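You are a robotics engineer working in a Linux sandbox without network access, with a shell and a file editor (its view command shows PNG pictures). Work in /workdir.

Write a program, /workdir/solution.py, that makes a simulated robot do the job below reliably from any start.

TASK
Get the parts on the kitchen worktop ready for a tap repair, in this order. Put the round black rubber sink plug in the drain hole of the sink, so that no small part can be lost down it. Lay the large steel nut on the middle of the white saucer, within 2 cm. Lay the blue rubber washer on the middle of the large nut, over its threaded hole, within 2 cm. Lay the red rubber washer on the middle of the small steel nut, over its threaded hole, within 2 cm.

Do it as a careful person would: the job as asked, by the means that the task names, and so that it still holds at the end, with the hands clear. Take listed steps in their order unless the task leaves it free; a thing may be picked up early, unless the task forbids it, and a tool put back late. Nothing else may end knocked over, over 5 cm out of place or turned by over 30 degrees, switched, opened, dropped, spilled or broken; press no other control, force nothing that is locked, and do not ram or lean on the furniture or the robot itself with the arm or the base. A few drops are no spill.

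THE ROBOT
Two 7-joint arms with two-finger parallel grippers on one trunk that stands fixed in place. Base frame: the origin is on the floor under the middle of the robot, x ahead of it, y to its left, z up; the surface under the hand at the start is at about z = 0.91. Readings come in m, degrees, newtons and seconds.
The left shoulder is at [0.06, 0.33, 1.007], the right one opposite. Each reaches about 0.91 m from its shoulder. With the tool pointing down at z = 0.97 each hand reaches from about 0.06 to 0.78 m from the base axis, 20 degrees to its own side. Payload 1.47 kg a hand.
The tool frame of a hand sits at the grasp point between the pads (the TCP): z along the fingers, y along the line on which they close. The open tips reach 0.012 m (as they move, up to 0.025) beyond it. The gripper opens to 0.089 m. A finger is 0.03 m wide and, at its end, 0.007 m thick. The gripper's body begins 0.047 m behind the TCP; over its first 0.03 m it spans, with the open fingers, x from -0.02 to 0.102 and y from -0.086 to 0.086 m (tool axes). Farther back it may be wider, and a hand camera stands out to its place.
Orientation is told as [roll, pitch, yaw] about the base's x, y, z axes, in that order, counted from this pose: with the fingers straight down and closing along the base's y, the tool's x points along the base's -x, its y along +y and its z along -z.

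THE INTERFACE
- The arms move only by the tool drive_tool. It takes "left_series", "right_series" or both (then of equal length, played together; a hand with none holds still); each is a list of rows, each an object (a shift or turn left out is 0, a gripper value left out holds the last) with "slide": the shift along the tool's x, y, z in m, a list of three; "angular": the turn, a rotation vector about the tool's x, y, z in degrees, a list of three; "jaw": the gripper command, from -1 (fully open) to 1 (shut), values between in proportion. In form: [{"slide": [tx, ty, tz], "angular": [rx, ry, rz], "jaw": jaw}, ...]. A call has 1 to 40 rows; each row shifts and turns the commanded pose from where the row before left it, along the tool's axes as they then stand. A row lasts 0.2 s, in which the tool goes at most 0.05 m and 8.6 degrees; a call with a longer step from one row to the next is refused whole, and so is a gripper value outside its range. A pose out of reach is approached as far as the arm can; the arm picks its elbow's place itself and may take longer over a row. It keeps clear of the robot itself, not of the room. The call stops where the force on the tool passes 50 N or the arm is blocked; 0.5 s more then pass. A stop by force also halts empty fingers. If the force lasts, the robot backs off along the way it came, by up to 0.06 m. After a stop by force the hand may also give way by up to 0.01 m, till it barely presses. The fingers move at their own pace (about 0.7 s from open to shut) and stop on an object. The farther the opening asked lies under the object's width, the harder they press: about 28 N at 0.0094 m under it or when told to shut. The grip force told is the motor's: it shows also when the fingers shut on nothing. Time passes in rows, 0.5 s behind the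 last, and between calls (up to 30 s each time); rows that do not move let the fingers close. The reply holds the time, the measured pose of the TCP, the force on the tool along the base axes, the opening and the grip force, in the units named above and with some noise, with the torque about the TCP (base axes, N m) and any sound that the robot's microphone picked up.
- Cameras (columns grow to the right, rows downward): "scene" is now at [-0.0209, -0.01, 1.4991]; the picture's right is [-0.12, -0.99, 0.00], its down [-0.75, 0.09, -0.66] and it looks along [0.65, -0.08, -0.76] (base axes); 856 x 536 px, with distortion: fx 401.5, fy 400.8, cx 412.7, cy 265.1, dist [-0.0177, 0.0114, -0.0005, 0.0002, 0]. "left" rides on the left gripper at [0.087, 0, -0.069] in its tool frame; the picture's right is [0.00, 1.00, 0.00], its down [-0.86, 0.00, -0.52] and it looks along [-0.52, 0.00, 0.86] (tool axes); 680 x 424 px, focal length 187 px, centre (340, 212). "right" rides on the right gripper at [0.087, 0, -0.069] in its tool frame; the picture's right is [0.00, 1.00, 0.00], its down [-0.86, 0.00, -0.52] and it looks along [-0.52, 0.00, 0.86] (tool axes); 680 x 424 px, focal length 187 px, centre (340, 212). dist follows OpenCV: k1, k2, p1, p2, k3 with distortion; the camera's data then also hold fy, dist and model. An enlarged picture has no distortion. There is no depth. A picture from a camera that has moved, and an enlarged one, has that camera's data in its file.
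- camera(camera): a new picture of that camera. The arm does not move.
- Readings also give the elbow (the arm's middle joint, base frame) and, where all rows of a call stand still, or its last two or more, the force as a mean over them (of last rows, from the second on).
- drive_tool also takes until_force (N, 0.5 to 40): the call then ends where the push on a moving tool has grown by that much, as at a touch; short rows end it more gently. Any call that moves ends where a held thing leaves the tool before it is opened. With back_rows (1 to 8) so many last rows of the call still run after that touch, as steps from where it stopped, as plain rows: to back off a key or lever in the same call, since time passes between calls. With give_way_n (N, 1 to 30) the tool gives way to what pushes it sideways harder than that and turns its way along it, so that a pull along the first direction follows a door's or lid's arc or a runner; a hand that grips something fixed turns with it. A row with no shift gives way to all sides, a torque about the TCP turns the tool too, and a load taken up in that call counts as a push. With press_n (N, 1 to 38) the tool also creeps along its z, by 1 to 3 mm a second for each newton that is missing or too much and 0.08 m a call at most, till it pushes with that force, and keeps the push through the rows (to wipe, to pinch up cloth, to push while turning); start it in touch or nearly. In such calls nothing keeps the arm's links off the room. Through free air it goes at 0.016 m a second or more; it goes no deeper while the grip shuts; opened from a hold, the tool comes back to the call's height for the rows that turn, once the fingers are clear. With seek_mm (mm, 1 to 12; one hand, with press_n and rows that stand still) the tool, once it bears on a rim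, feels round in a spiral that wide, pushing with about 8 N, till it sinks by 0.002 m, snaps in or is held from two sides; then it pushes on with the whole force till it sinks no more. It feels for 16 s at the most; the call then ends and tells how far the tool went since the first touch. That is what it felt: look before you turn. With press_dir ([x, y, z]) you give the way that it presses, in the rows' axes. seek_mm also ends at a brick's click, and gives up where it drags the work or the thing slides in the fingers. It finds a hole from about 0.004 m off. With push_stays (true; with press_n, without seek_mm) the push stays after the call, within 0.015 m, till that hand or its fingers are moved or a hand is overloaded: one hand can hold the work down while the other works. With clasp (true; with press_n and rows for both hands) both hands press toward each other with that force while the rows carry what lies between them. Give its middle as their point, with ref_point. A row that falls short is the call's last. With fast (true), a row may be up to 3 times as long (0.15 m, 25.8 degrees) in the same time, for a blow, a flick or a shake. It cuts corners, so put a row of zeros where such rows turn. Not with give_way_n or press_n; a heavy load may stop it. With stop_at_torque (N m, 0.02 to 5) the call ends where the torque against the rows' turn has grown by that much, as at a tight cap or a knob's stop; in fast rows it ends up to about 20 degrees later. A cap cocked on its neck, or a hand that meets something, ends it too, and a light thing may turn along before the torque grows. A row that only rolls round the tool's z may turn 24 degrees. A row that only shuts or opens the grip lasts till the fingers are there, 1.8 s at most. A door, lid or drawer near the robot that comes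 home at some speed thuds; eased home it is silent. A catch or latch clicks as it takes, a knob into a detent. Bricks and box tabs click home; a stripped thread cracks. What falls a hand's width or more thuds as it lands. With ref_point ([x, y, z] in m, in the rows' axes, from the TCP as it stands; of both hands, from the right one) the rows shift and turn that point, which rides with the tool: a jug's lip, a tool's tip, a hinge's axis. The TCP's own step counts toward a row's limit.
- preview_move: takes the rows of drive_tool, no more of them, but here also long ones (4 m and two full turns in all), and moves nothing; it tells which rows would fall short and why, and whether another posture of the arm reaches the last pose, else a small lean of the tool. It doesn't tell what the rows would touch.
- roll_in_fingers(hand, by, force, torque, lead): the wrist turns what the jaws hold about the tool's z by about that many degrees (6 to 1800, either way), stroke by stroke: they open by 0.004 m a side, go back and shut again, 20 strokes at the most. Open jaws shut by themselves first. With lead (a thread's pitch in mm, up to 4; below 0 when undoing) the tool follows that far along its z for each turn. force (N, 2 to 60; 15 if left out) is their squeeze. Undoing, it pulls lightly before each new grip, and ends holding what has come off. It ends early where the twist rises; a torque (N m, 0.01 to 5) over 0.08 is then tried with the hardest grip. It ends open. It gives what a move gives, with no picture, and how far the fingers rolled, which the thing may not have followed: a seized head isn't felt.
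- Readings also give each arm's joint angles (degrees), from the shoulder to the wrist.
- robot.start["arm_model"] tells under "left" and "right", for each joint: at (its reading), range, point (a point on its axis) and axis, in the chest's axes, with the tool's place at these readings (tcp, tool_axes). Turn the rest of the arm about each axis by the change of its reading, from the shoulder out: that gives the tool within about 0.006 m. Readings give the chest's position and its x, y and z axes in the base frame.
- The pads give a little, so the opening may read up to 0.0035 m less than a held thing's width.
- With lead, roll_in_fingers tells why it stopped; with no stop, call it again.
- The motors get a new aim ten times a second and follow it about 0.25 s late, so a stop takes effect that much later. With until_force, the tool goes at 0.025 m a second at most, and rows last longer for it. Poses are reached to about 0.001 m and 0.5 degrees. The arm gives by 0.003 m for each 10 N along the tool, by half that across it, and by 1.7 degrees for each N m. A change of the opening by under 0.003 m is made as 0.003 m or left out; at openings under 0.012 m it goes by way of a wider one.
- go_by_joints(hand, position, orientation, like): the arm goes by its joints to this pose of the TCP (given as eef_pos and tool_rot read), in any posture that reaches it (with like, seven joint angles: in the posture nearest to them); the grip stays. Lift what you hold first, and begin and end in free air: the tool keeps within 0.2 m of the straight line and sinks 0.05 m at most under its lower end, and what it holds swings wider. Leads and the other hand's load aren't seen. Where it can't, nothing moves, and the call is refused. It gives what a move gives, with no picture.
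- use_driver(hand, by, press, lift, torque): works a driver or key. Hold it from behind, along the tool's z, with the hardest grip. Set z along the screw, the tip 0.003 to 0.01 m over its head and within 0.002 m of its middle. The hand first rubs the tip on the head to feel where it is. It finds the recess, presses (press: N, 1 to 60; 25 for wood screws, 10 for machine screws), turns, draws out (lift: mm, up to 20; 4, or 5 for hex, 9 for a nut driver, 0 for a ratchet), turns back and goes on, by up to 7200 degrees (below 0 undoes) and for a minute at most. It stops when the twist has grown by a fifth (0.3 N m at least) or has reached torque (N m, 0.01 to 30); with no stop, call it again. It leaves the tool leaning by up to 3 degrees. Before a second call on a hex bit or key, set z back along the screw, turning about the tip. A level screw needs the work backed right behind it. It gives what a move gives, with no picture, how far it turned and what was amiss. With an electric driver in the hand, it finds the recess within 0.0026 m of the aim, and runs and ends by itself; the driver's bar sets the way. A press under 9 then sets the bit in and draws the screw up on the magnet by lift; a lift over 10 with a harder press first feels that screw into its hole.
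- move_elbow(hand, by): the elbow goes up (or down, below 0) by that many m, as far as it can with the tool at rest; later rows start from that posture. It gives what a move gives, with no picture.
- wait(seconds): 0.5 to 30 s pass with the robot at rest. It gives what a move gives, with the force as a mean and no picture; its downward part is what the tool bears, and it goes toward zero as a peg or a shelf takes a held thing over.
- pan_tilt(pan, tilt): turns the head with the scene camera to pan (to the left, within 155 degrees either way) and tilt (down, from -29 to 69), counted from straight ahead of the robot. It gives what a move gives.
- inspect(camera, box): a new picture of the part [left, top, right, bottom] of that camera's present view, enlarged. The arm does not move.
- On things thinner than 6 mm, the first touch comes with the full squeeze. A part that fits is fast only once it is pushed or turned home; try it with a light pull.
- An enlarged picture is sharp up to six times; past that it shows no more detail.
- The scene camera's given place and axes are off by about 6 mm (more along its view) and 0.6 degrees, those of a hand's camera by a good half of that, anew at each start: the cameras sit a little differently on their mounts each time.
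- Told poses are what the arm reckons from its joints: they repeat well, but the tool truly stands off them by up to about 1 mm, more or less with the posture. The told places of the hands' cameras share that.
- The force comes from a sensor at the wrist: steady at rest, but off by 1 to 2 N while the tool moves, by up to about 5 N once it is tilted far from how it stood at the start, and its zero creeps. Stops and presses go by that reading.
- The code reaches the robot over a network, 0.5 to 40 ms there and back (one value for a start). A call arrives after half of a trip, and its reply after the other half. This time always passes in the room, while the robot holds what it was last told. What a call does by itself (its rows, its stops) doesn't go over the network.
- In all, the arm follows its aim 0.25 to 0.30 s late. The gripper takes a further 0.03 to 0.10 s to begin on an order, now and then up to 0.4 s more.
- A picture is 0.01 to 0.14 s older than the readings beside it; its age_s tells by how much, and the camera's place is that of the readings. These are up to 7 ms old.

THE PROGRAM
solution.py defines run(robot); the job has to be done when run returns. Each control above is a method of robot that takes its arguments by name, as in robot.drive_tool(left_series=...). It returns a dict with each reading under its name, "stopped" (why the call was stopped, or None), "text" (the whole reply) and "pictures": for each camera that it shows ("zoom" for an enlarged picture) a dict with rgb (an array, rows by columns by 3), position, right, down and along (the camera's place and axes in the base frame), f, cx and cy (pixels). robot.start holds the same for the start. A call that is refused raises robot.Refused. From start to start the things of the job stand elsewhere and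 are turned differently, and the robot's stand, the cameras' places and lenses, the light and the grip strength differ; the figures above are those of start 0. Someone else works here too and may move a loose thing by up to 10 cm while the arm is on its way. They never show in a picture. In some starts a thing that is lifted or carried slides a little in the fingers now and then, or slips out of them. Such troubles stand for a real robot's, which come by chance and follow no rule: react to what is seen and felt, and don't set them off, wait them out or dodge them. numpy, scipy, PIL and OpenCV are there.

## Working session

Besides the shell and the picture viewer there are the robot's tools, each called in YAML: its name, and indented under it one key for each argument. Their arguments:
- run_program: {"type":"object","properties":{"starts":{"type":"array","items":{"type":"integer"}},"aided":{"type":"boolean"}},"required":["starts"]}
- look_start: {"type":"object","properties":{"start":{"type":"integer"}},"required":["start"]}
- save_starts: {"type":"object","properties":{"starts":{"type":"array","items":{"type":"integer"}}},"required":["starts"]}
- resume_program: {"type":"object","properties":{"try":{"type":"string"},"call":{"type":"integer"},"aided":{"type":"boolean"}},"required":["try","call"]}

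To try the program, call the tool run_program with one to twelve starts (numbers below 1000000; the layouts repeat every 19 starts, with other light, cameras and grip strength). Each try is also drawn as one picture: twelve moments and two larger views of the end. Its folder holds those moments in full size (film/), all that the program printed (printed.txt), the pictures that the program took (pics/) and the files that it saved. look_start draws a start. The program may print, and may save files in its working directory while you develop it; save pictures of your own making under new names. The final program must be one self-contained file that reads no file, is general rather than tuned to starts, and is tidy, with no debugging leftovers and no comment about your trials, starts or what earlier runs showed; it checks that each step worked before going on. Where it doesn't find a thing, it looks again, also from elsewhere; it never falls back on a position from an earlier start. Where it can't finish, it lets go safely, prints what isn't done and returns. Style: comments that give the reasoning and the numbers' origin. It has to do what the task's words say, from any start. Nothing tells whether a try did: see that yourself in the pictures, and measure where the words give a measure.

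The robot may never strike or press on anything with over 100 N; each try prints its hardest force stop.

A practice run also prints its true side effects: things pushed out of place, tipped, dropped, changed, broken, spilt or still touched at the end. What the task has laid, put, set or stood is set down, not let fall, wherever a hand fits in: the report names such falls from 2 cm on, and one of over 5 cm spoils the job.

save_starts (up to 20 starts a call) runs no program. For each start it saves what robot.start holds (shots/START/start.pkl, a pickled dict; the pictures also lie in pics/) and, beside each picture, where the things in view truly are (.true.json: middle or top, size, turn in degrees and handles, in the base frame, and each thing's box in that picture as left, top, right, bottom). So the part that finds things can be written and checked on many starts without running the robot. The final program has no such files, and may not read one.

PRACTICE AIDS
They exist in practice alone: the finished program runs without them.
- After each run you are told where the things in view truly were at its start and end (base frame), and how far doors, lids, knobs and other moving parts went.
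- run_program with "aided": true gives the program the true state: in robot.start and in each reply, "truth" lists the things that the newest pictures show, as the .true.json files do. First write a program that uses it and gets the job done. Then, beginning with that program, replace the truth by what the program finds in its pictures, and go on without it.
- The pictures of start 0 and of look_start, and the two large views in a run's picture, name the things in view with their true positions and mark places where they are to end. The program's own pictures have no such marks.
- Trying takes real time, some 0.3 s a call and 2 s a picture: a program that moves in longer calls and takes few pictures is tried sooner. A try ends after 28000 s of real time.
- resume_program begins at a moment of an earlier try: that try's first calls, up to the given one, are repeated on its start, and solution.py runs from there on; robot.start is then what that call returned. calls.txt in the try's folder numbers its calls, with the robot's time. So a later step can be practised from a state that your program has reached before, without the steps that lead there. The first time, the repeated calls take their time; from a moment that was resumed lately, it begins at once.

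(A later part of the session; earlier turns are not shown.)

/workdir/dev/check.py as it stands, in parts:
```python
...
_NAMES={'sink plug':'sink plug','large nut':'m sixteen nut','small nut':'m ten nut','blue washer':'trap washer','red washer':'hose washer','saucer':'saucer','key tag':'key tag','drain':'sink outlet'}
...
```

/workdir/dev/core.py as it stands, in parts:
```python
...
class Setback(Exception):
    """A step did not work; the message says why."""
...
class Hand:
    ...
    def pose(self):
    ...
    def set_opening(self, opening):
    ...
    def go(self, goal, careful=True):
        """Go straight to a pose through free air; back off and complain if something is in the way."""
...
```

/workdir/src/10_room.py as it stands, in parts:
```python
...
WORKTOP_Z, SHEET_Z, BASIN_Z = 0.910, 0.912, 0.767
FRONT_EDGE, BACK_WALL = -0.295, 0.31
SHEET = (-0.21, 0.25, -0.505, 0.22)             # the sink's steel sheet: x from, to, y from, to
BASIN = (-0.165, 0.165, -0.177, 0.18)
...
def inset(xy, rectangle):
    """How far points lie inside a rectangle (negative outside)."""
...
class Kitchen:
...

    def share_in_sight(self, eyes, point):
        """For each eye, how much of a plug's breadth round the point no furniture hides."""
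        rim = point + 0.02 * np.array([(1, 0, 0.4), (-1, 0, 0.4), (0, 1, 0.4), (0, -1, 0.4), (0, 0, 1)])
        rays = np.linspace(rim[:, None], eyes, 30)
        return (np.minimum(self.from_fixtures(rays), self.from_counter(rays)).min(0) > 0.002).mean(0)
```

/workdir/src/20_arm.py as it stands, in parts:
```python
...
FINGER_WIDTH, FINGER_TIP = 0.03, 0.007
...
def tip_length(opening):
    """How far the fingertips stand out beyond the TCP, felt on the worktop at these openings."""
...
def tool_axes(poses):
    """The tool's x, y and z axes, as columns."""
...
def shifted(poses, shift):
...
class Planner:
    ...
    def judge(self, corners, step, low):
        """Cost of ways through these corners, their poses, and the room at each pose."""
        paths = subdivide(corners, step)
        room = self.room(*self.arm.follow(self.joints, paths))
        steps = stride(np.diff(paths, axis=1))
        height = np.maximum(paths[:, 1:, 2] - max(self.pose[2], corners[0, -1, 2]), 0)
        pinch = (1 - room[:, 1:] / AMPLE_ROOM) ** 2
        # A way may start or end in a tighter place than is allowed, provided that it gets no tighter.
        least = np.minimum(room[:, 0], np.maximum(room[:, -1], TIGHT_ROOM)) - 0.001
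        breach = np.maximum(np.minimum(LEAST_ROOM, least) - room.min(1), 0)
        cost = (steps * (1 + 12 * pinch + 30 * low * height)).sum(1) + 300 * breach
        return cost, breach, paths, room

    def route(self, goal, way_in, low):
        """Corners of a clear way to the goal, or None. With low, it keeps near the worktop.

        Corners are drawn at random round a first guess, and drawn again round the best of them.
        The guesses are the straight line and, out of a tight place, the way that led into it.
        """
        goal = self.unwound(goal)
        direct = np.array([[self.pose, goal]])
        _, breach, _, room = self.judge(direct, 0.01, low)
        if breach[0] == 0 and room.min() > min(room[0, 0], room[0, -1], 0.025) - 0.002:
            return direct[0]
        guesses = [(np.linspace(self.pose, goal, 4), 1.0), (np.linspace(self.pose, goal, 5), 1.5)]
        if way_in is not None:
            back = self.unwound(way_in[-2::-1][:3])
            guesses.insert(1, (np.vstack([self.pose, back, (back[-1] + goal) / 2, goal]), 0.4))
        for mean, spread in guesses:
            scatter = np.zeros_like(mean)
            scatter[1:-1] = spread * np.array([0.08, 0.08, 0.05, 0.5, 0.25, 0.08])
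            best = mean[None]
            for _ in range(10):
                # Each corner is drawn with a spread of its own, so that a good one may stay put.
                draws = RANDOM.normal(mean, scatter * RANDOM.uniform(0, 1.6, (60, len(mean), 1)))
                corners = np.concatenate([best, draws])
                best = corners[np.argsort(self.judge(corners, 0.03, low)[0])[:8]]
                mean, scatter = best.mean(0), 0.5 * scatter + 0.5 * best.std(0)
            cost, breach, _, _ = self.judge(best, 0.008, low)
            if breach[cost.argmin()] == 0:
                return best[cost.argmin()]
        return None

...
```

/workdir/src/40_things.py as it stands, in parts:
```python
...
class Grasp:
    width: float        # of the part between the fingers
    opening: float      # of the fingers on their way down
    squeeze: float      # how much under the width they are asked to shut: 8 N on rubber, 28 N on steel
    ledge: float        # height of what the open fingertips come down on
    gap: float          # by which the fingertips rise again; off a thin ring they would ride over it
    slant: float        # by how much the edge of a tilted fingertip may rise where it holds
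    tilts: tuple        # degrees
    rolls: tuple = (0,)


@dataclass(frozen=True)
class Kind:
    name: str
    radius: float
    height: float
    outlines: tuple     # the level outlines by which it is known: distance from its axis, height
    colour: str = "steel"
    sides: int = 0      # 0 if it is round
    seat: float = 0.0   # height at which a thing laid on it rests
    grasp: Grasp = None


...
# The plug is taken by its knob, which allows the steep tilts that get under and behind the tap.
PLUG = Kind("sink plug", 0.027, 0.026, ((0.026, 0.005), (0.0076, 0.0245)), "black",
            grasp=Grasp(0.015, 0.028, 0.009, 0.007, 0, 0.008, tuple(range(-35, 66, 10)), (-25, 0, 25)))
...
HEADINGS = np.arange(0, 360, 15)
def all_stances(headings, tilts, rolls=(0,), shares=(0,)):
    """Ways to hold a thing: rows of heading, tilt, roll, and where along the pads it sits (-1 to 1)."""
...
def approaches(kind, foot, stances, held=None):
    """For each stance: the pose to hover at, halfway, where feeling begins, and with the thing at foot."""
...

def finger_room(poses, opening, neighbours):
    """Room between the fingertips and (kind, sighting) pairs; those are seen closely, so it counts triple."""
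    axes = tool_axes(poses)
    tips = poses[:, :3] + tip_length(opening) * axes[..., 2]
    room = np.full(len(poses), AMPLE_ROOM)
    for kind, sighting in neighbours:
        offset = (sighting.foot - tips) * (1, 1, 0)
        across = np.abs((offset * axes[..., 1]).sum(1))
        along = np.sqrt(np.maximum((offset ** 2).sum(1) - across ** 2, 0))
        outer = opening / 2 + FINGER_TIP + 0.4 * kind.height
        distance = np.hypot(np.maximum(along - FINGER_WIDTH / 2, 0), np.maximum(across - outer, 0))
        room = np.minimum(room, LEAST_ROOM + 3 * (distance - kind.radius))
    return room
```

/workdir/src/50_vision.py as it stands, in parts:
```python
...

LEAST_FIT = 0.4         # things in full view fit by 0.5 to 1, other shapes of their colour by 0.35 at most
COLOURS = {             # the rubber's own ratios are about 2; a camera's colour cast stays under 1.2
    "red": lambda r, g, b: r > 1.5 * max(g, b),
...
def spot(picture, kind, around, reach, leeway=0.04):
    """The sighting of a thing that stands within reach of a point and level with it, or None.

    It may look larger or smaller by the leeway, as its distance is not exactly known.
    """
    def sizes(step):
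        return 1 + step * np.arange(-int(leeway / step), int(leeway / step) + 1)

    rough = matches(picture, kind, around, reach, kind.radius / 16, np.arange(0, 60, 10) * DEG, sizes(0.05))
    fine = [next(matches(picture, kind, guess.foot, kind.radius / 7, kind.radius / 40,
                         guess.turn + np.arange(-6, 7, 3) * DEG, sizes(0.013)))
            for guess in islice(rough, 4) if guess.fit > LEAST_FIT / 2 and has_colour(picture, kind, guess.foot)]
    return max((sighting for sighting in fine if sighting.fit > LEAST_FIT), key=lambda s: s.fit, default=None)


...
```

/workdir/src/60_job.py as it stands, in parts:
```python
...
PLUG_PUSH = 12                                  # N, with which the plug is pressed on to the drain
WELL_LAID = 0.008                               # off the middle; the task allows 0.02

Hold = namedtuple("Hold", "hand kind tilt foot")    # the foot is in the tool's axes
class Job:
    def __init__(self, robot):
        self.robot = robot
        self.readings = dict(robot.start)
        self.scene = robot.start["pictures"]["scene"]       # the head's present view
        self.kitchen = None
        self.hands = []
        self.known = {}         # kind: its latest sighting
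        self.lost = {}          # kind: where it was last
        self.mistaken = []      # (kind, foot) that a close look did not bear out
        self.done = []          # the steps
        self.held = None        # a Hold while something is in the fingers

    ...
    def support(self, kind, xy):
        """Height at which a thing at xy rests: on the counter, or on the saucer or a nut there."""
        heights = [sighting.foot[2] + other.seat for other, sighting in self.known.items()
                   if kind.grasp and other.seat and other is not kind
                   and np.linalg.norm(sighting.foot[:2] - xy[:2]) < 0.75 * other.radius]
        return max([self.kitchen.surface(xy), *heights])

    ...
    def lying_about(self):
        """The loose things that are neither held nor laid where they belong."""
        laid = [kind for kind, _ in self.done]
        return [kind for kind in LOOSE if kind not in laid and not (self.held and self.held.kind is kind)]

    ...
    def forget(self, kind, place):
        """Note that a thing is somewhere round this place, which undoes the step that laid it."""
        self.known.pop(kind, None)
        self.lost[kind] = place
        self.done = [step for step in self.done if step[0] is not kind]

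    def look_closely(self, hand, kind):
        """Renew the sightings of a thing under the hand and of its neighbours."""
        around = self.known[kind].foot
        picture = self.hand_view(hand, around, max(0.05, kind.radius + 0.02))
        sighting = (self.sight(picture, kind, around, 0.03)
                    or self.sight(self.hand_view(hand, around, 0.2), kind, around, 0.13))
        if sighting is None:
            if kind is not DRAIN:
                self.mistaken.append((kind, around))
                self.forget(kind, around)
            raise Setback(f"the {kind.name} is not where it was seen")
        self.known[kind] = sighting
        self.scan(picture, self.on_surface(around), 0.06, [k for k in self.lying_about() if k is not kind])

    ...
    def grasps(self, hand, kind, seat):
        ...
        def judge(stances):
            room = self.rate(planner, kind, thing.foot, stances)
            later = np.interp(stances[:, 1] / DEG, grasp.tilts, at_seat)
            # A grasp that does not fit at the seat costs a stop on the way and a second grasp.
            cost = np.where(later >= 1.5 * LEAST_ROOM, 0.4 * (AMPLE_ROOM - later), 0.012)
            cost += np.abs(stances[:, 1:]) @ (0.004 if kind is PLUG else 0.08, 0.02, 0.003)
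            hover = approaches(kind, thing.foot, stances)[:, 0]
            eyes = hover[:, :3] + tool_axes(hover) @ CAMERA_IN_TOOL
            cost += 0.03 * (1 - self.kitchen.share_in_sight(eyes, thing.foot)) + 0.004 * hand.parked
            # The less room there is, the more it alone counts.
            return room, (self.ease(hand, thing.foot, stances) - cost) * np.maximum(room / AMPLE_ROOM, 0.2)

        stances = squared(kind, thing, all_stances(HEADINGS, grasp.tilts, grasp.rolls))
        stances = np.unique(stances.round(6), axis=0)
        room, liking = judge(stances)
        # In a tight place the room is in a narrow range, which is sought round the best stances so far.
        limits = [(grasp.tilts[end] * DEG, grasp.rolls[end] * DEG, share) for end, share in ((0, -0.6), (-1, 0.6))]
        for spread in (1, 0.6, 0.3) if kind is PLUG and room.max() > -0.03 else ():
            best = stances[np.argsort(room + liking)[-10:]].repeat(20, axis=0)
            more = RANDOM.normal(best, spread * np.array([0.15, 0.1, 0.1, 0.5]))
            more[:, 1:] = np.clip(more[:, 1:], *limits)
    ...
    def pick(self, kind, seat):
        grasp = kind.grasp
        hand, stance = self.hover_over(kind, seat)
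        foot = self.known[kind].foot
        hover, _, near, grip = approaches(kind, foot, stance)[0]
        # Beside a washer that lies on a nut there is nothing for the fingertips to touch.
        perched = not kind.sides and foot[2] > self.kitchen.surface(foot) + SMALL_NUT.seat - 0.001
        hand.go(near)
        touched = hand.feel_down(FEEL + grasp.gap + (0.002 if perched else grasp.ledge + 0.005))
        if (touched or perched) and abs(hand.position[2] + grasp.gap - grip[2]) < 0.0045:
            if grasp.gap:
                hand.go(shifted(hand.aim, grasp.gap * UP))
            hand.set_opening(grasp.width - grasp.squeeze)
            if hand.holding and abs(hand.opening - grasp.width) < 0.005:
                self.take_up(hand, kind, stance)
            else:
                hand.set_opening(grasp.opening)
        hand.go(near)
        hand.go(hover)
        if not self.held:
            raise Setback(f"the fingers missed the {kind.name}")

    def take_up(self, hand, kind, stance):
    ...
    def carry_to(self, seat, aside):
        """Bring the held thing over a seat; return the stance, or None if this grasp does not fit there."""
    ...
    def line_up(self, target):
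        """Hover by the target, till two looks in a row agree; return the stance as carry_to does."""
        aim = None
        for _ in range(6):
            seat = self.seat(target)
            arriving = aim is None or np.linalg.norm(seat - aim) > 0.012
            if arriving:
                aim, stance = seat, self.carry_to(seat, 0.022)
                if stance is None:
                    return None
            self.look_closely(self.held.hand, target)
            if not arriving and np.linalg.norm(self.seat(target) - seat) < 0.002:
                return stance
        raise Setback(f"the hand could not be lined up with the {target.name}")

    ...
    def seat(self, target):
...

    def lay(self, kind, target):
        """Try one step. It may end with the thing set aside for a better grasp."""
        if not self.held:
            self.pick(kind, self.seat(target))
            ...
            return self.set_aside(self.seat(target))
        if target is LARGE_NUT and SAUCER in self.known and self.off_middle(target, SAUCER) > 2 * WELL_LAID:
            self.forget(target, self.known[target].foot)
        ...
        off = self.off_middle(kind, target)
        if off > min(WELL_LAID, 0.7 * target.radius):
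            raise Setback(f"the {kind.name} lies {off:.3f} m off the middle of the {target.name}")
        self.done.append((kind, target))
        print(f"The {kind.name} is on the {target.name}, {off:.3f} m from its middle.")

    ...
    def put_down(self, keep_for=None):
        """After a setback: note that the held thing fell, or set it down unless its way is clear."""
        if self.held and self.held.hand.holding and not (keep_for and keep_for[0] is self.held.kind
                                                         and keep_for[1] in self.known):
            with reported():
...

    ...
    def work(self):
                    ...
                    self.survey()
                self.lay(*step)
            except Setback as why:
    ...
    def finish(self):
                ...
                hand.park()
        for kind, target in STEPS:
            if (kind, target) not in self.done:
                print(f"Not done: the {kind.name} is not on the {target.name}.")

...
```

```bash
cd /workdir && python3 dev/show.py 4 450 015_200/075 015_201/075 015_202/073 015_203/062 015_201/073 015_201/072 015_200/035 015_200/039 015_200/046 015_200/055 015_200/073 015_203/060 2>&1 | tail -3; ls runs/015_start200/pics/*zoom.png | head -20 | xargs -n1 basename | tr '\n' ' '; python3 dev/calls.py 015_start200 26 70 plug | cut -c1-160
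```

```text
    p=P[i]; im=(255*(p['rgb']/255)**0.7).astype('u1')[:,:,::-1].copy()
      ~^^^
KeyError: '015_200/046'
014_zoom.png 015_zoom.png 016_zoom.png 022_zoom.png 023_zoom.png 025_zoom.png 035_zoom.png 039_zoom.png 042_zoom.png 044_zoom.png 048_zoom.png 050_zoom.png 052_zoom.png 059_zoom.png 062_zoom.png 073_zoom.png 074_zoom.png 075_zoom.png 085_zoom.png 086_zoom.png 26 55 l 12  [0.4806 0.1023 0.9874] [   3.   46. -159.] w 0.0051 G 0.1 F [ 0.2  0.  -0.5]  the held thing left the tool ([0.507, 0.045, 0.925], 0) ([0.829, -0.07
27 inspect left ([0.507, 0.045, 0.925], 0) ([0.829, -0.078, 1.075], 90)
28 58 l 1 jaw [0.4807 0.1027 0.9878] [   3.   47. -159.] w 0.028 G 0.0 F [ 0.2 -0.2 -0.1]  ([0.507, 0.045, 0.925], 0) ([0.829, -0.078, 1.075], 90)
29 62 l 14 10 [0.4949 0.0402 0.9867] [   0.   13. -154.] w 0.028 G 0.0 F [ 0.1 -0.2 -0.2]  ([0.507, 0.045, 0.925], 0) ([0.829, -0.078, 1.075], 90)
30 inspect left ([0.507, 0.045, 0.925], 0) ([0.829, -0.078, 1.075], 90)
31 64 l 1 10 [0.498  0.0407 0.9952] [   0.   13. -154.] w 0.028 G 0.0 F [ 0.  -0.2 -0.4]  ([0.507, 0.045, 0.925], 0) ([0.829, -0.078, 1.075], 90)
32 inspect left ([0.507, 0.045, 0.925], 0) ([0.829, -0.078, 1.075], 90)
33 66 l 1 10 [0.495  0.0403 0.987 ] [   0.   13. -154.] w 0.028 G 0.0 F [ 0.   0.  -0.1]  ([0.507, 0.045, 0.925], 0) ([0.829, -0.078, 1.075], 90)
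34 inspect left ([0.507, 0.045, 0.925], 0) ([0.829, -0.078, 1.075], 90)
35 69 l 1 10 [0.4985 0.0414 0.9945] [   0.   13. -154.] w 0.028 G 0.0 F [ 0.1 -0.2 -0.4]  ([0.507, 0.045, 0.925], 0) ([0.829, -0.078, 1.075], 90)
36 70 l 2 10 [0.5006 0.043  0.9953] [   1.   11. -156.] w 0.028 G 0.1 F [ 0.1 -0.2 -0.1]  ([0.507, 0.045, 0.925], 0) ([0.829, -0.078, 1.075], 90)
37 inspect left ([0.507, 0.045, 0.925], 0) ([0.829, -0.078, 1.075], 90)
38 73 l 1 10 [0.4985 0.0415 0.9867] [   0.   11. -156.] w 0.028 G 0.1 F [ 0.2 -0.3 -0.2]  ([0.507, 0.045, 0.925], 0) ([0.829, -0.078, 1.075], 90)
39 inspect left ([0.507, 0.045, 0.925], 0) ([0.829, -0.078, 1.075], 90)
40 75 l 1 10 [0.5012 0.0441 0.9951] [   0.   11. -156.] w 0.028 G 0.1 F [ 0.1 -0.1 -0.4]  ([0.507, 0.045, 0.925], 0) ([0.829, -0.078, 1.075], 90)
41 inspect left ([0.507, 0.045, 0.925], 0) ([0.829, -0.078, 1.075], 90)
42 78 l 1 10 [0.4979 0.0421 0.9863] [   0.   11. -156.] w 0.028 G 0.1 F [ 0.2  0.  -0.3]  ([0.507, 0.045, 0.925], 0) ([0.829, -0.078, 1.075], 90)
43 83 l 10 10 [0.4698 0.1123 1.0223] [  -4.   13. -171.] w 0.028 G 0.0 F [ 0.1 -0.1 -0.4]  ([0.507, 0.045, 0.925], 0) ([0.829, -0.078, 1.075], 90)
44 85 l 7  [0.4659 0.0735 1.0368] [ -8.  19. 133.] w 0.028 G 0.1 F [ 0.2 -0.1 -0.3]  ([0.507, 0.045, 0.925], 0) ([0.829, -0.078, 1.075], 90)
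45 86 l 5  [0.493  0.0593 0.99  ] [-12.  16. 103.] w 0.028 G 0.1 F [-0.2  0.  -0.2]  ([0.507, 0.045, 0.925], 0) ([0.829, -0.078, 1.075], 90)
46 inspect left ([0.507, 0.045, 0.925], 0) ([0.829, -0.078, 1.075], 90)
47 89 l 1 10 [0.4906 0.0556 0.9977] [-12.  16. 103.] w 0.028 G 0.1 F [ 0.  -0.1 -0.7]  ([0.507, 0.045, 0.925], 0) ([0.829, -0.078, 1.075], 90)
48 inspect left ([0.507, 0.045, 0.925], 0) ([0.829, -0.078, 1.075], 90)
49 92 l 4 10 [0.4991 0.0471 0.9635] [-12.  16. 103.] w 0.028 G 0.0 F [ 0.5 -0.3 -0.2]  ([0.507, 0.045, 0.925], 0) ([0.829, -0.078, 1.075], 90)
50 94 l 3 2.5 [0.499  0.0475 0.9567] [-12.  16. 103.] w 0.028 G 0.2 F [ 0.1  0.  -0.4]  ([0.507, 0.045, 0.925], 0) ([0.829, -0.078, 1.075], 90)
51 95 l 1 jaw [0.4994 0.0472 0.9577] [-12.  16. 103.] w 0.0157 G 21.5 F [ 0.8 -0.3  0.8]  ([0.505, 0.045, 0.925], 0) ([0.829, -0.078, 1.075], 90)
52 95 l 1 10 [0.4998 0.0469 0.9639] [-12.  16. 103.] w 0.0157 G 21.9 F [ 0.1  0.  -0.7]  ([0.505, 0.045, 0.932], 0) ([0.829, -0.078, 1.075], 90)
53 98 l 4 10 [0.4895 0.0548 0.998 ] [-12.  16. 103.] w 0.0157 G 21.7 F [ 0.4 -0.5 -0.7]  ([0.495, 0.053, 0.966], 0) ([0.829, -0.078, 1.075], 90)
54 100 l 7  [0.4347 0.2159 0.9897] [-10.  14. 123.] w 0.0157 G 22.0 F [ 0.  -0.2 -0.7]  ([0.439, 0.216, 0.957], 3)
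55 102 l 5  [0.4332 0.2946 0.9199] [ -5.  13. 139.] w 0.0157 G 22.0 F [-0.1 -0.4 -0.5]  ([0.435, 0.294, 0.887], 7)
56 103 l 5  [0.4895 0.3607 0.8457] [  0.  16. 156.] w 0.0157 G 21.8 F [ 0.1  0.1 -0.7]  ([0.492, 0.358, 0.813], 11)
57 inspect left ([0.492, 0.358, 0.813], 11)
58 inspect left ([0.492, 0.357, 0.813], 11)
59 inspect left ([0.492, 0.357, 0.813], 11)
60 108 l 4 10 [0.5145 0.3483 0.833 ] [  0.  16. 156.] w 0.0157 G 22.3 F [ 0.   0.1 -0.6]  ([0.517, 0.345, 0.801], 11)
61 109 l 2 10 [0.52   0.3475 0.8211] [  0.  16. 156.] w 0.0157 G 21.6 F [-0.1 -0.3 -0.6]  ([0.522, 0.344, 0.789], 11)
62 110 l 7 2.5 [0.5198 0.3477 0.8164] [  0.  17. 156.] w 0.0157 G 21.4 F [ 0.2  0.  -0.2]  the force on the tool changed by as much as  ([0.522, 0.345, 0.784], 
63 111 l 3 12 [0.5204 0.3459 0.813 ] [  0.  17. 156.] w 0.0152 G 21.4 F [-2.5 -3.1  7.5]  ([0.523, 0.344, 0.781], 4)
64 113 l 1 jaw [0.5201 0.3461 0.8129] [ -0.  17. 156.] w 0.028 G 0.1 F [ 0.1 -0.2 -0.3]  ([0.523, 0.344, 0.78], 0)
65 114 l 2 10 [0.5186 0.3475 0.8212] [ -0.  17. 156.] w 0.028 G 0.0 F [-0.1  0.  -0.3]  ([0.523, 0.344, 0.78], 0)
66 115 l 3 10 [0.5096 0.3511 0.8455] [ -0.  16. 156.] w 0.028 G 0.1 F [ 0.1 -0.1 -0.3]  ([0.523, 0.344, 0.78], 0)
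67 inspect left ([0.523, 0.344, 0.78], 0)
68 inspect scene ([0.523, 0.344, 0.78], 0)
69 pan_tilt  ([0.523, 0.344, 0.78], 0)
70 camera scene ([0.523, 0.344, 0.78], 0)
```

```bash
cd /workdir && python3 dev/show.py 4 450 015_200/075 015_201/075 015_202/073 015_203/062 015_201/073 015_201/074 015_200/035 015_200/039 015_200/042 015_200/059 015_200/073 015_203/060 2>&1 | tail -3
```

```text
(no output)
```

View /workdir/dev/t.png

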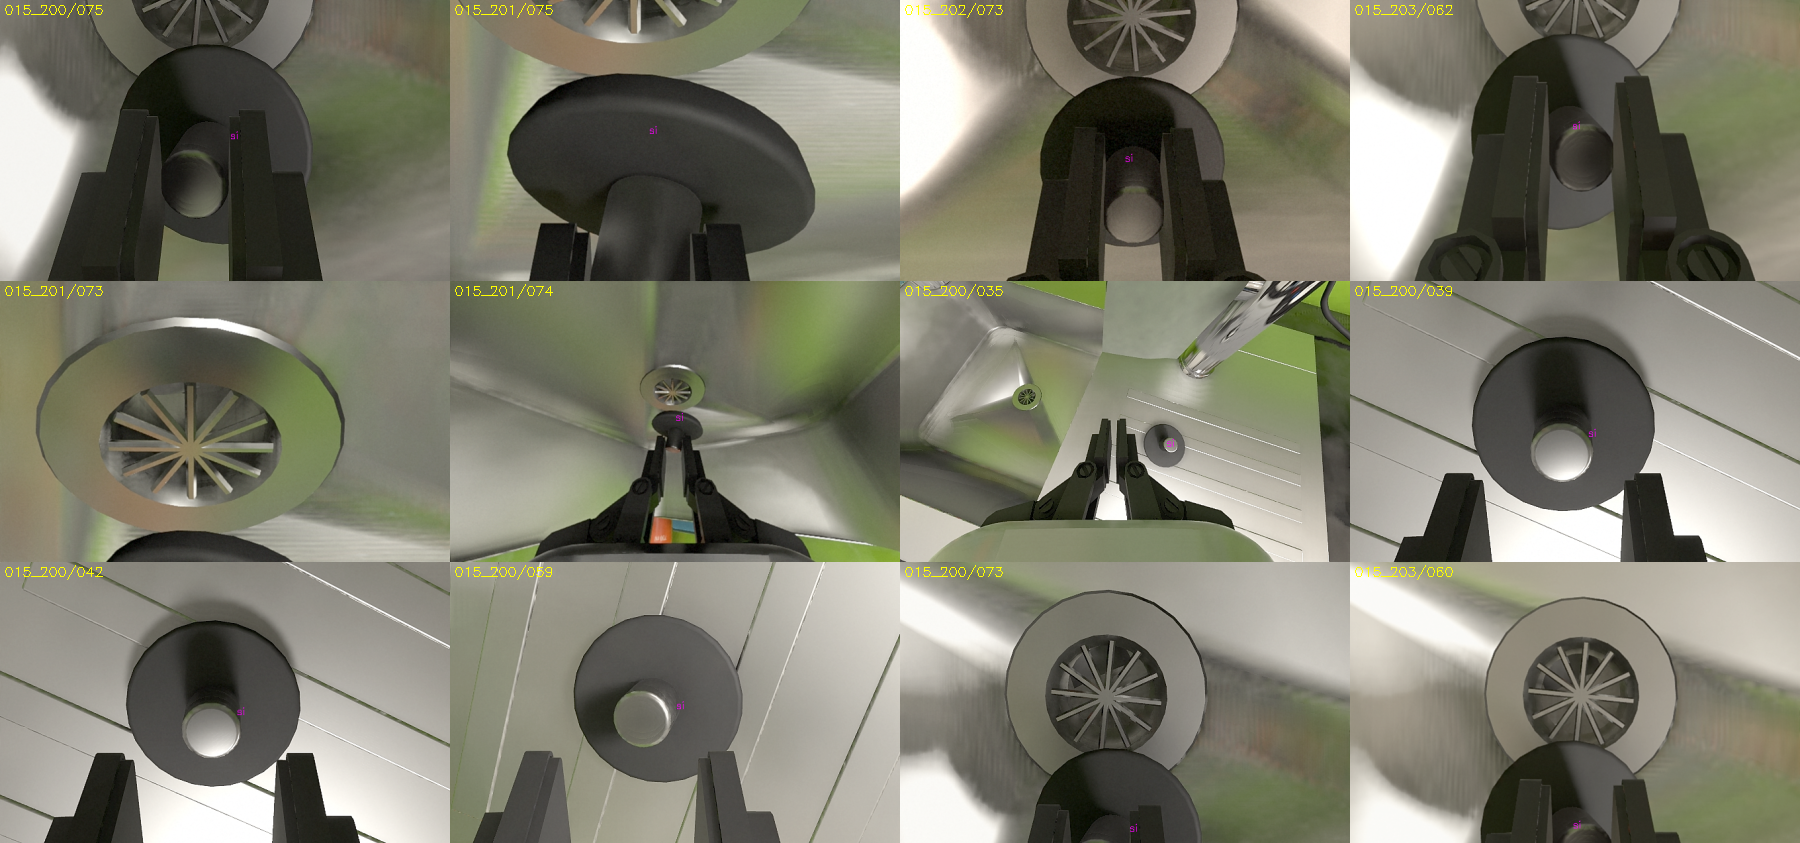

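```bash
cd /workdir && for r in 015_start201:52:72 015_start203:43:60; do IFS=: read a b c <<< "$r"; python3 dev/calls.py $a $b $c 'sink plug' | grep -v inspect | cut -c1-170; echo; done
```

```text
52 103 r 4 10 [ 0.7728 -0.0513  0.9593] [-21. -28.  98.] w 0.0276 G 0.0 F [ 0.   0.3 -0.1]  ([0.78, -0.046, 0.925], 0)
53 104 r 6 2.5 [ 0.773  -0.0512  0.9526] [-21. -28.  98.] w 0.0276 G 0.6 F [-0.3  0.   1.1]  the force on the tool changed by as much as  ([0.78, -0.046, 0.925], 0)
54 105 r 1 jaw [ 0.7727 -0.051   0.9534] [-21. -28.  98.] w 0.0168 G 27.7 F [-0.7  0.3  1.9]  ([0.781, -0.046, 0.926], 2)
55 106 r 1 10 [ 0.7732 -0.0523  0.958 ] [-21. -28.  98.] w 0.0161 G 27.0 F [ 0.   0.2 -0.4]  ([0.782, -0.047, 0.93], 7)
56 108 r 4 10 [ 0.7622 -0.0687  0.988 ] [-21. -28.  98.] w 0.0161 G 26.5 F [ 0.   0.2 -0.4]  ([0.771, -0.063, 0.96], 7)
57 118 r 24 10 [ 0.5638 -0.1754  1.0048] [-12. -28.  82.] w 0.0161 G 26.1 F [ 0.   0.1 -0.4]  ([0.57, -0.172, 0.975], 1)
58 122 r 15  [0.4616 0.2165 0.992 ] [ -6. -34.  82.] w 0.0161 G 26.3 F [0.3 0.1 0. ]  ([0.465, 0.224, 0.963], 8)
59 130 r 22 10 [0.5724 0.2937 0.8461] [ -0. -30.  60.] w 0.0161 G 25.9 F [ 0.   0.2 -0.3]  ([0.575, 0.299, 0.816], 10)
64 134 r 2 10 [0.5679 0.2806 0.8357] [ -0. -30.  60.] w 0.0161 G 26.2 F [ 0.1  0.3 -0.2]  ([0.57, 0.286, 0.806], 10)
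65 135 r 2 10 [0.5723 0.2888 0.8248] [ -0. -30.  60.] w 0.0161 G 25.8 F [ 0.   0.3 -0.2]  ([0.575, 0.294, 0.795], 10)
66 136 r 7 2.5 [0.5724 0.289  0.8134] [ -0. -30.  60.] w 0.0157 G 25.8 F [0.1 0.3 0.4]  the force on the tool changed by as much as  ([0.575, 0.294, 0.784], 10)
67 138 r 3 12 [0.5718 0.291  0.8117] [ -0. -30.  60.] w 0.015 G 24.2 F [-1.3  1.3  4.6]  ([0.575, 0.295, 0.782], 6)
68 139 r 1 jaw [0.5719 0.2908 0.8107] [ -0. -30.  60.] w 0.028 G 0.0 F [0.1 0.  0.2]  ([0.574, 0.295, 0.78], 0)
69 140 r 2 10 [0.5722 0.2886 0.8248] [  0. -30.  60.] w 0.028 G 0.0 F [ 0.   0.3 -0.4]  ([0.574, 0.295, 0.78], 0)
70 142 r 3 10 [0.5632 0.273  0.8459] [  0. -30.  60.] w 0.028 G 0.1 F [ 0.1  0.3 -0.3]  ([0.574, 0.295, 0.78], 0)
72 144 r 1 jaw [0.5632 0.2732 0.8459] [  0. -30.  60.] w 0.0409 G 0.1 F [ 0.2  0.3 -0.3]  ([0.574, 0.295, 0.78], 0)

43 68 l 6 2.5 [0.7653 0.1033 0.9551] [ 27.  23. 153.] w 0.0276 G 0.1 F [-1.6 -0.4  2. ]  the force on the tool changed by as much as  ([0.762, 0.093, 0.925], 0)
44 69 l 1 jaw [0.7657 0.1036 0.9564] [ 27.  23. 153.] w 0.0168 G 22.5 F [-0.5 -0.1  3.8]  ([0.762, 0.092, 0.927], 4)
45 70 l 1 10 [0.7648 0.1033 0.9591] [ 27.  23. 153.] w 0.0164 G 20.5 F [-1.5 -0.4  1.6]  ([0.76, 0.091, 0.929], 10)
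46 72 l 4 10 [0.7619 0.1239 0.9888] [ 27.  23. 153.] w 0.016 G 21.1 F [-1.4 -0.9  0.9]  ([0.757, 0.111, 0.958], 11)
47 79 l 16 10 [0.7198 0.2645 1.014 ] [ 17.  24. 154.] w 0.016 G 21.1 F [-1.  -0.4  1. ]  ([0.719, 0.256, 0.982], 2)
48 81 l 7  [0.615  0.3589 0.9066] [  8.  25. 156.] w 0.016 G 21.2 F [-0.9 -0.2  1.1]  ([0.617, 0.354, 0.874], 6)
49 83 l 4  [0.537  0.3619 0.8502] [ -0.  25. 156.] w 0.016 G 21.2 F [-1.1  0.   1.3]  ([0.541, 0.361, 0.818], 13)
53 87 l 4 10 [0.5657 0.3492 0.8382] [ -0.  25. 156.] w 0.016 G 21.2 F [-0.7  0.3  0.9]  ([0.569, 0.348, 0.806], 13)
54 88 l 2 10 [0.5721 0.3461 0.8265] [  0.  26. 156.] w 0.016 G 21.2 F [-0.8  0.   0.7]  ([0.576, 0.345, 0.794], 13)
55 89 l 7 2.5 [0.5722 0.3455 0.8167] [  0.  26. 156.] w 0.016 G 20.7 F [-0.6  0.1  1.1]  the force on the tool changed by as much as  ([0.576, 0.344, 0.784], 11)
56 90 l 3 12 [0.574  0.3479 0.813 ] [ -0.  26. 156.] w 0.0152 G 19.4 F [-0.9  2.6  6.7]  ([0.577, 0.346, 0.781], 3)
57 92 l 1 jaw [0.5739 0.3477 0.813 ] [ -0.  26. 156.] w 0.028 G 0.0 F [-0.7  0.2  1.5]  ([0.577, 0.346, 0.78], 0)
58 93 l 2 10 [0.5726 0.3454 0.8267] [  0.  25. 156.] w 0.028 G 0.0 F [-0.5  0.2  1.3]  ([0.577, 0.346, 0.78], 0)
59 95 l 3 10 [0.558  0.3529 0.8496] [  0.  25. 156.] w 0.028 G 0.1 F [-0.6  0.8  1.2]  ([0.577, 0.346, 0.78], 0)
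```

```bash
cd /workdir && cat > dev/ed.py <<'E'
def sub(f,*pairs):
    f='/workdir/src/'+f if '/' not in f else f
    s=open(f).read()
    for a,b in pairs:
        assert s.count(a)==1,(f,s.count(a),a); s=s.replace(a,b)
    open(f,'w').write(s)
E
python3 - <<'E'
import sys; sys.path.insert(0,'dev'); from ed import sub
sub('50_vision.py',
('LEAST_FIT = 0.4         # things in full view fit by 0.5 to 1, other shapes of their colour by 0.35 at most\n',''),
('guess.fit > LEAST_FIT / 2 and','guess.fit > kind.least_fit / 2 and'),
('''    return max((sighting for sighting in fine if sighting.fit > LEAST_FIT), key=lambda s: s.fit, default=None)
''','''    best = max(fine, key=lambda sighting: sighting.fit, default=None)
    return best if best and best.fit > kind.least_fit else None
'''))
s=open('src/40_things.py').read()
a=s.index("    colour: str"); b=s.index("    sides: int")
s=s[:a]+'''    colour: str
    least_fit: float    # between the fit that it has in pictures and that of other shapes of its colour
'''+s[b:]
a=s.index("PLUG = Kind"); b=s.index("FEEL = ")
s=s[:a]+'''PLUG = Kind("sink plug", 0.027, 0.026, ((0.026, 0.005), (0.0076, 0.0245)), "black", 0.4,
            grasp=Grasp(0.015, 0.028, 0.009, 0.007, 0, 0.008, tuple(range(-35, 66, 10)), (-25, 0, 25)))
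LARGE_NUT = Kind("large nut", 0.0145, 0.013, ((0.0126, 0.0125), (0.006, 0.0125)), "steel", 0.45, 6, 0.013,
                 Grasp(0.025, 0.041, 0.009, 0, 0.004, 0.004, (0, 10, 20, 30)))
SMALL_NUT = Kind("small nut", 0.009, 0.008, ((0.008, 0.0075), (0.0036, 0.0075)), "steel", 0.52, 6, 0.008)
BLUE_WASHER = Kind("blue washer", 0.0175, 0.003, ((0.0175, 0.002), (0.0069, 0.002)), "blue", 0.3,
                   grasp=Grasp(0.0342, 0.048, 0.0036, 0, 0, 0.0015, (0, 8, 16), shares=(-0.6, 0, 0.6)))
RED_WASHER = Kind("red washer", 0.012, 0.003, ((0.0118, 0.002), (0.0046, 0.002)), "red", 0.3,
                  grasp=Grasp(0.0228, 0.037, 0.0036, 0, 0, 0.0015, (0, 8, 16), shares=(-0.6, 0, 0.6)))
SAUCER = Kind("saucer", 0.06, 0.018, ((0.0585, 0.0145), (0.0343, 0.0045)), "white", 0.3, seat=0.0045)
DRAIN = Kind("drain", 0.035, 0.0, ((0.0343, 0.0), (0.0207, 0.0)), "steel", 0.35)
# The key tag is no part of the job, but the fingers must miss it.
KEY_TAG = Kind("key tag", 0.016, 0.003, ((0.0155, 0.002),), "green", 0.5)

LOOSE = (PLUG, SAUCER, LARGE_NUT, SMALL_NUT, BLUE_WASHER, RED_WASHER, KEY_TAG)

# A thing, where it goes, and how far off the middle it may lie. That is less than the task's 0.02,
# so that the plug covers the whole hole and the washers lie firmly over the threads.
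Step = namedtuple("Step", "kind target tolerance")
STEPS = (Step(PLUG, DRAIN, 0.005), Step(LARGE_NUT, SAUCER, 0.01),
         Step(BLUE_WASHER, LARGE_NUT, 0.008), Step(RED_WASHER, SMALL_NUT, 0.006))

'''+s[b:]
s=s.replace("    rolls: tuple = (0,)\n","    rolls: tuple = (0,)\n    shares: tuple = (0,)    # places along the pads, from -1 to 1\n")
s=s.replace('''def finger_room(''','''def fingertips(poses, opening):
    """The outer corners of the open fingertips (poses, 4, 3)."""
    corners = np.array([(x * FINGER_WIDTH / 2, y * (opening / 2 + FINGER_TIP), tip_length(opening))
                        for x in (-1, 1) for y in (-1, 1)])
    return poses[:, None, :3] + corners @ tool_axes(poses).swapaxes(1, 2)


def finger_room(''')
open('src/40_things.py','w').write(s)
sub('10_room.py',('''    def share_in_sight(''','''    def fall(self, points):
        """How far a thing that slipped at these points might fall; near the front edge, to the floor."""
        local = points - self.origin
        ground = np.where(inset(local, BASIN) > -0.02, BASIN_Z, WORKTOP_Z)
        return local[..., 2] - ground * np.clip((local[..., 0] - FRONT_EDGE) / 0.06, 0, 1)

    def share_in_sight('''))
sub('20_arm.py',('''        height = np.maximum(paths[:, 1:, 2] - max(self.pose[2], corners[0, -1, 2]), 0)
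''','''        fall = np.minimum(self.kitchen.fall(paths[:, 1:, :3]), 0.4)
'''),("30 * low * height","30 * low * fall"),("With low, it keeps near the worktop.","With low, it keeps close over the worktop."))
sub('60_job.py',
('WELL_LAID = 0.008                               # off the middle; the task allows 0.02\n',''),
('''        self.done = []          # the steps
''','''        self.missed = []        # (foot, heading) of grasps that failed
        self.done = []          # the steps
'''),
('''                   if kind.grasp and other.seat and other is not kind
''','''                   if kind.grasp and kind is not PLUG and other.seat and other is not kind
'''),
('''        laid = [kind for kind, _ in self.done]''','''        laid = [step.kind for step in self.done]'''),
('step[0] is not kind','step.kind is not kind'),
('''            if kind is not DRAIN:
                self.mistaken.append((kind, around))
                self.forget(kind, around)
''','''            self.mistaken.append((kind, around))
            self.forget(kind, around)
'''),
('''            hover = approaches(kind, thing.foot, stances)[:, 0]
''','''            hover, _, _, grip = approaches(kind, thing.foot, stances).swapaxes(0, 1)
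'''),
('''            # The less room there is''','''            # A fingertip that came down on the sink's sheet would pass over a washer beside it.
            if thing.foot[2] == WORKTOP_Z:
                on_sheet = inset(fingertips(grip, grasp.opening) - self.kitchen.origin, SHEET).max(1)
                cost += 2 * np.maximum(on_sheet + 0.008, 0)
            for foot, heading in self.missed:
                if np.linalg.norm(foot - thing.foot) < 0.01:
                    cost += 0.01 * np.cos(stances[:, 0] - heading) ** 8
            # The less room there is'''),
('all_stances(HEADINGS, grasp.tilts, grasp.rolls))','all_stances(HEADINGS, grasp.tilts, grasp.rolls, grasp.shares))'),
('''        if not self.held:
            raise Setback(f"the fingers missed''','''        if not self.held:
            self.missed.append((foot, stance[0, 0]))
            raise Setback(f"the fingers missed'''),
('''        aim = None
        for _ in range(6):''','''        if target is DRAIN:                     # it cannot have moved since the survey
            return self.carry_to(self.seat(target), 0)
        aim = None
        for _ in range(6):'''),
('''    def lay(self, kind, target):
        """Try one step. It may end with the thing set aside for a better grasp."""
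''','''    def lay(self, step):
        """Try one step. It may end with the thing set aside for a better grasp."""
        kind, target, tolerance = step
'''),
('> 2 * WELL_LAID:','> 0.016:'),
('if off > min(WELL_LAID, 0.7 * target.radius):','if off > tolerance:'),
('self.done.append((kind, target))','self.done.append(step)'),
('self.lay(*step)','self.lay(step)'),
('''not (keep_for and keep_for[0] is self.held.kind
                                                         and keep_for[1] in self.known):''','''not (keep_for and keep_for.kind is self.held.kind
                                                         and keep_for.target in self.known):'''),
('''        for kind, target in STEPS:
            if (kind, target) not in self.done:
                print(f"Not done: the {kind.name} is not on the {target.name}.")''','''        for step in STEPS:
            if step not in self.done:
                print(f"Not done: the {step.kind.name} is not on the {step.target.name}.")'''))
E
cat > dev/t_drop.py <<'E'
# experiment: let things fall on purpose, to practise the recovery
_lower = Job.lower
_DROPS = {PLUG: [(0.0, -0.1, 0.15), (-0.06, 0.02, 0.12), (0.012, 0.0, 0.02)], LARGE_NUT: [(-0.04, 0.0, 0.045)], BLUE_WASHER: [(-0.022, 0.0, 0.04), (0.0, 0.035, 0.04), (-0.045, -0.01, 0.04)], RED_WASHER: [(-0.012, 0.0, 0.04)]}
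def _drop(self, seat, stance, push=0):
    hand, kind, _, foot = self.held
    if not _DROPS[kind]: return _lower(self, seat, stance, push)
    hand.go(shifted(approaches(kind, seat, stance, foot)[0, -1], _DROPS[kind].pop(0)))
    hand.set_opening(kind.grasp.opening)
    self.robot.wait(seconds=1)
    t = self.robot.T[_NAMES[kind.name]]
    print('DROP', len(self.robot.log), kind.name, np.round(np.array(t['centre']) - seat, 3), 'tilt', t['tilt'])
    raise Setback('dropped')
Job.lower = _drop
ATTEMPTS = 12
E
python3 dev/build.py log check verb t_drop && OMP_NUM_THREADS=1 timeout 550 python3 dev/mock.py 1 10
```

```text
== start 1 plug [ 0.077 -0.473  0.145]
The sink plug is on the drain, 0.000 m from its middle.
The large nut is on the saucer, 0.000 m from its middle.
The blue washer is on the large nut, 0.000 m from its middle.
The red washer is on the small nut, 0.000 m from its middle.
   calls 79 pics 43 robot t 126 cpu 6 min room 0.015 (18, 'left', 1, array([-0.008, -0.061,  1.038]))
== start 10 plug [ 0.131 -0.428  0.145]
The sink plug is on the drain, 0.000 m from its middle.
The large nut is on the saucer, 0.000 m from its middle.
The blue washer is on the large nut, 0.000 m from its middle.
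The red washer is on the small nut, 0.000 m from its middle.
   calls 76 pics 31 robot t 116 cpu 5 min room 0.0255 (8, 'left', 2, array([-0.023, -0.1  ,  1.036]))
```

run_program:
  starts: [204,205]
  aided: true

```text
start 204: the program ran to its end; ended at 599 s after 378 calls; force stops 0; side effects: sink plug tipped; sink plug was dropped, not set down; sink plug was let fall 11 cm into its place; picture: runs/016_start204/film.png
truly, at the start (base frame, m): sink plug middle [0.511, -0.094, 0.925], turned 31.0 degrees; sink outlet top [0.525, 0.345, 0.767], turned -90.0 degrees; m sixteen nut middle [0.276, -0.333, 0.916], turned -53.0 degrees; saucer middle [0.53, -0.371, 0.919], turned 63.0 degrees; trap washer middle [0.38, -0.26, 0.911], turned -66.0 degrees; hose washer middle [0.279, -0.296, 0.911], turned 77.0 degrees; m ten nut middle [0.524, -0.216, 0.914], turned -62.0 degrees; key tag middle [0.32, -0.439, 0.911], turned 0.0 degrees; tap lever middle [0.623, 0.026, 1.064], turned to -0.0 degrees (shut 0.0, open 28.0); dish cloth middle [0.608, 0.105, 0.997], its own corners [[0.633, 0.07, 0.944], [0.598, 0.156, 0.957], [0.579, 0.151, 0.958], [0.611, 0.064, 0.945]], 20% lying open; dishwasher start key middle [0.248, -0.315, 0.815], slid to -0.0 (shut 0.0, open 0.003); kettle lid middle [0.661, -0.639, 1.136], turned to -0.0 degrees (shut 0.0, open 82.0)
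truly, at the end (base frame, m): sink plug middle [0.468, 0.35, 0.782], turned -44.0 degrees; sink outlet top [0.525, 0.345, 0.767], turned -90.0 degrees; m sixteen nut middle [0.276, -0.333, 0.916], turned -53.0 degrees; saucer middle [0.53, -0.371, 0.919], turned 63.0 degrees; trap washer middle [0.38, -0.26, 0.911], turned -66.0 degrees; hose washer middle [0.279, -0.296, 0.911], turned 77.0 degrees; m ten nut middle [0.524, -0.216, 0.914], turned -62.0 degrees; key tag middle [0.32, -0.439, 0.911], turned 0.0 degrees; sponge middle [0.582, 0.6, 0.926]; cutlery drawer middle [0.448, -0.74, 0.797], slid to 0.0 (shut 0.0, open 0.42); kettle switch middle [0.58, -0.707, 0.948], turned to 0.0 degrees (shut 0.0, open 14.0); tea towel middle [0.021, 0.615, 1.019], its own corners [[0.029, 0.648, 0.643], [0.017, 0.59, 0.647], [-0.019, 0.6, 1.242], [0.023, 0.649, 1.228]], 4% lying open; kettle middle [0.666, -0.664, 1.03], turned -78.0 degrees; kettle base middle [0.66, -0.635, 0.921], turned -78.0 degrees; kettle lid middle [0.661, -0.639, 1.136], turned to -0.0 degrees (shut 0.0, open 82.0); washing-up liquid bottle middle [0.715, 0.6, 1.04], turned -48.0 degrees
truly, parts that move: tap lever turns from 0 (shut) to 28 (open) degrees: -0 at the start, -0 to -0 on the way, -0 at the end; dishwasher start key slides from 0 (shut) to 3 (open) mm: -0 at the start, -0 to -0 on the way, -0 at the end; kettle lid turns from 0 (shut) to 82 (open) degrees: -0 at the start, -0 to -0 on the way, -0 at the end; cutlery drawer slides from 0 (shut) to 420 (open) mm: 0 at the start, 0 to 0 on the way, 0 at the end; kettle switch turns from 0 (shut) to 14 (open) degrees: 0 at the start, 0 to 0 on the way, 0 at the end; dishwasher eco key slides from 0 (shut) to 3 (open) mm: -0 at the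 start, -0 to -0 on the way, -0 at the end; dishwasher rinse key slides from 0 (shut) to 3 (open) mm: -0 at the start, -0 to -0 on the way, -0 at the end; dishwasher quick key slides from 0 (shut) to 3 (open) mm: -0 at the start, -0 to -0 on the way, -0 at the end
Setback: the left hand was stopped on its way.
DROP 32 sink plug [-0.057  0.006  0.015] tilt 134
Setback: dropped.
Setback: the sink plug was not found.
Setback: the sink plug was not found.
Setback: the sink plug was not found.
Not done: the sink plug is not on the drain.
Not done: the large nut is not on the saucer.
Not done: the blue washer is not on the large nut.
Not done: the red washer is not on the small nut.
cpu 59 wall 733

start 205: the program ran to its end; ended at 819 s after 559 calls; force stops 0; side effects: m sixteen nut was let fall 4 cm into its place; picture: runs/016_start205/film.png
truly, at the start (base frame, m): sink plug middle [0.697, -0.124, 0.925], turned -14.0 degrees; sink outlet top [0.575, 0.345, 0.767], turned -90.0 degrees; m sixteen nut middle [0.604, -0.207, 0.916], turned 68.0 degrees; saucer middle [0.437, -0.241, 0.919], turned 121.0 degrees; trap washer middle [0.403, -0.349, 0.911], turned -45.0 degrees; hose washer middle [0.303, -0.329, 0.911], turned -52.0 degrees; m ten nut middle [0.396, -0.568, 0.914], turned -5.0 degrees; key tag middle [0.37, -0.498, 0.911], turned 0.0 degrees; sponge middle [0.632, 0.6, 0.926]; dishwasher rinse key middle [0.298, -0.226, 0.835], slid to -0.0 (shut 0.0, open 0.003); dishwasher start key middle [0.298, -0.315, 0.815], slid to -0.0 (shut 0.0, open 0.003); dishwasher quick key middle [0.298, -0.188, 0.835], slid to -0.0 (shut 0.0, open 0.003); dishwasher eco key middle [0.298, -0.15, 0.835], slid to -0.0 (shut 0.0, open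 0.003); dishwasher power key middle [0.298, -0.107, 0.835], slid to -0.0 (shut 0.0, open 0.003); washing-up liquid bottle middle [0.765, 0.6, 1.04], turned -48.0 degrees; soap pump middle [0.841, 0.555, 1.125], slid to -0.0 (shut 0.0, open 0.013)
truly, at the end (base frame, m): sink plug middle [0.575, 0.346, 0.78], turned 75.0 degrees; sink outlet top [0.575, 0.345, 0.767], turned -90.0 degrees; m sixteen nut middle [0.431, -0.271, 0.924], turned -71.0 degrees; saucer middle [0.437, -0.242, 0.919], turned 119.0 degrees; trap washer middle [0.403, -0.349, 0.911], turned -45.0 degrees; hose washer middle [0.303, -0.329, 0.911], turned -52.0 degrees; m ten nut middle [0.396, -0.568, 0.914], turned -5.0 degrees; key tag middle [0.37, -0.498, 0.911], turned 0.0 degrees; tea towel middle [0.071, 0.615, 1.019], its own corners [[0.079, 0.648, 0.643], [0.067, 0.59, 0.647], [0.031, 0.6, 1.242], [0.073, 0.649, 1.228]], 4% lying open; sponge middle [0.632, 0.6, 0.926]; dishwasher quick key middle [0.298, -0.188, 0.835], slid to -0.0 (shut 0.0, open 0.003); dishwasher eco key middle [0.298, -0.15, 0.835], slid to -0.0 (shut 0.0, open 0.003); checked hand towel middle [-0.058, 0.621, 1.023], its own corners [[-0.165, 0.61, 0.655], [-0.003, 0.595, 0.656], [-0.076, 0.571, 1.222], [-0.048, 0.649, 1.219]], 5% lying open
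truly, parts that move: dishwasher rinse key slides from 0 (shut) to 3 (open) mm: -0 at the start, -0 to -0 on the way, -0 at the end; dishwasher start key slides from 0 (shut) to 3 (open) mm: -0 at the start, -0 to -0 on the way, -0 at the end; dishwasher quick key slides from 0 (shut) to 3 (open) mm: -0 at the start, -0 to -0 on the way, -0 at the end; dishwasher eco key slides from 0 (shut) to 3 (open) mm: -0 at the start, -0 to -0 on the way, -0 at the end; dishwasher power key slides from 0 (shut) to 3 (open) mm: -0 at the start, -0 to -0 on the way, -0 at the end; soap pump slides from 0 (shut) to 13 (open) mm: -0 at the start, -0 to -0 on the way, -0 at the end; cutlery drawer slides from 0 (shut) to 420 (open) mm: 0 at the start, 0 to 0 on the way, 0 at the end; tap lever turns from 0 (shut) to 28 (open) degrees: -0 at the start, -0 to -0 on the way, -0 at the end
Setback: the left hand was stopped on its way.
DROP 33 sink plug [-0.081  0.116  0.013] tilt 0
Setback: dropped.
DROP 47 sink plug [ 0.012 -0.     0.013] tilt 0
Setback: dropped.
The sink plug is on the drain, 0.001 m from its middle.
Setback: the fingers missed the large nut.
Setback: the large nut is not where it was seen.
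DROP 108 large nut [-0.006 -0.029  0.01 ] tilt 15
Setback: dropped.
Setback: the large nut is not where it was seen.
Setback: the large nut is not where it was seen.
Setback: the large nut is not where it was seen.
Setback: the large nut is not where it was seen.
Setback: the fingers missed the large nut.
Setback: the large nut is not where it was seen.
Setback: the large nut is not where it was seen.
Setback: the large nut is not where it was seen.
Setback: the large nut is not where it was seen.
Not done: the large nut is not on the saucer.
Not done: the blue washer is not on the large nut.
Not done: the red washer is not on the small nut.
cpu 143 wall 1035
```

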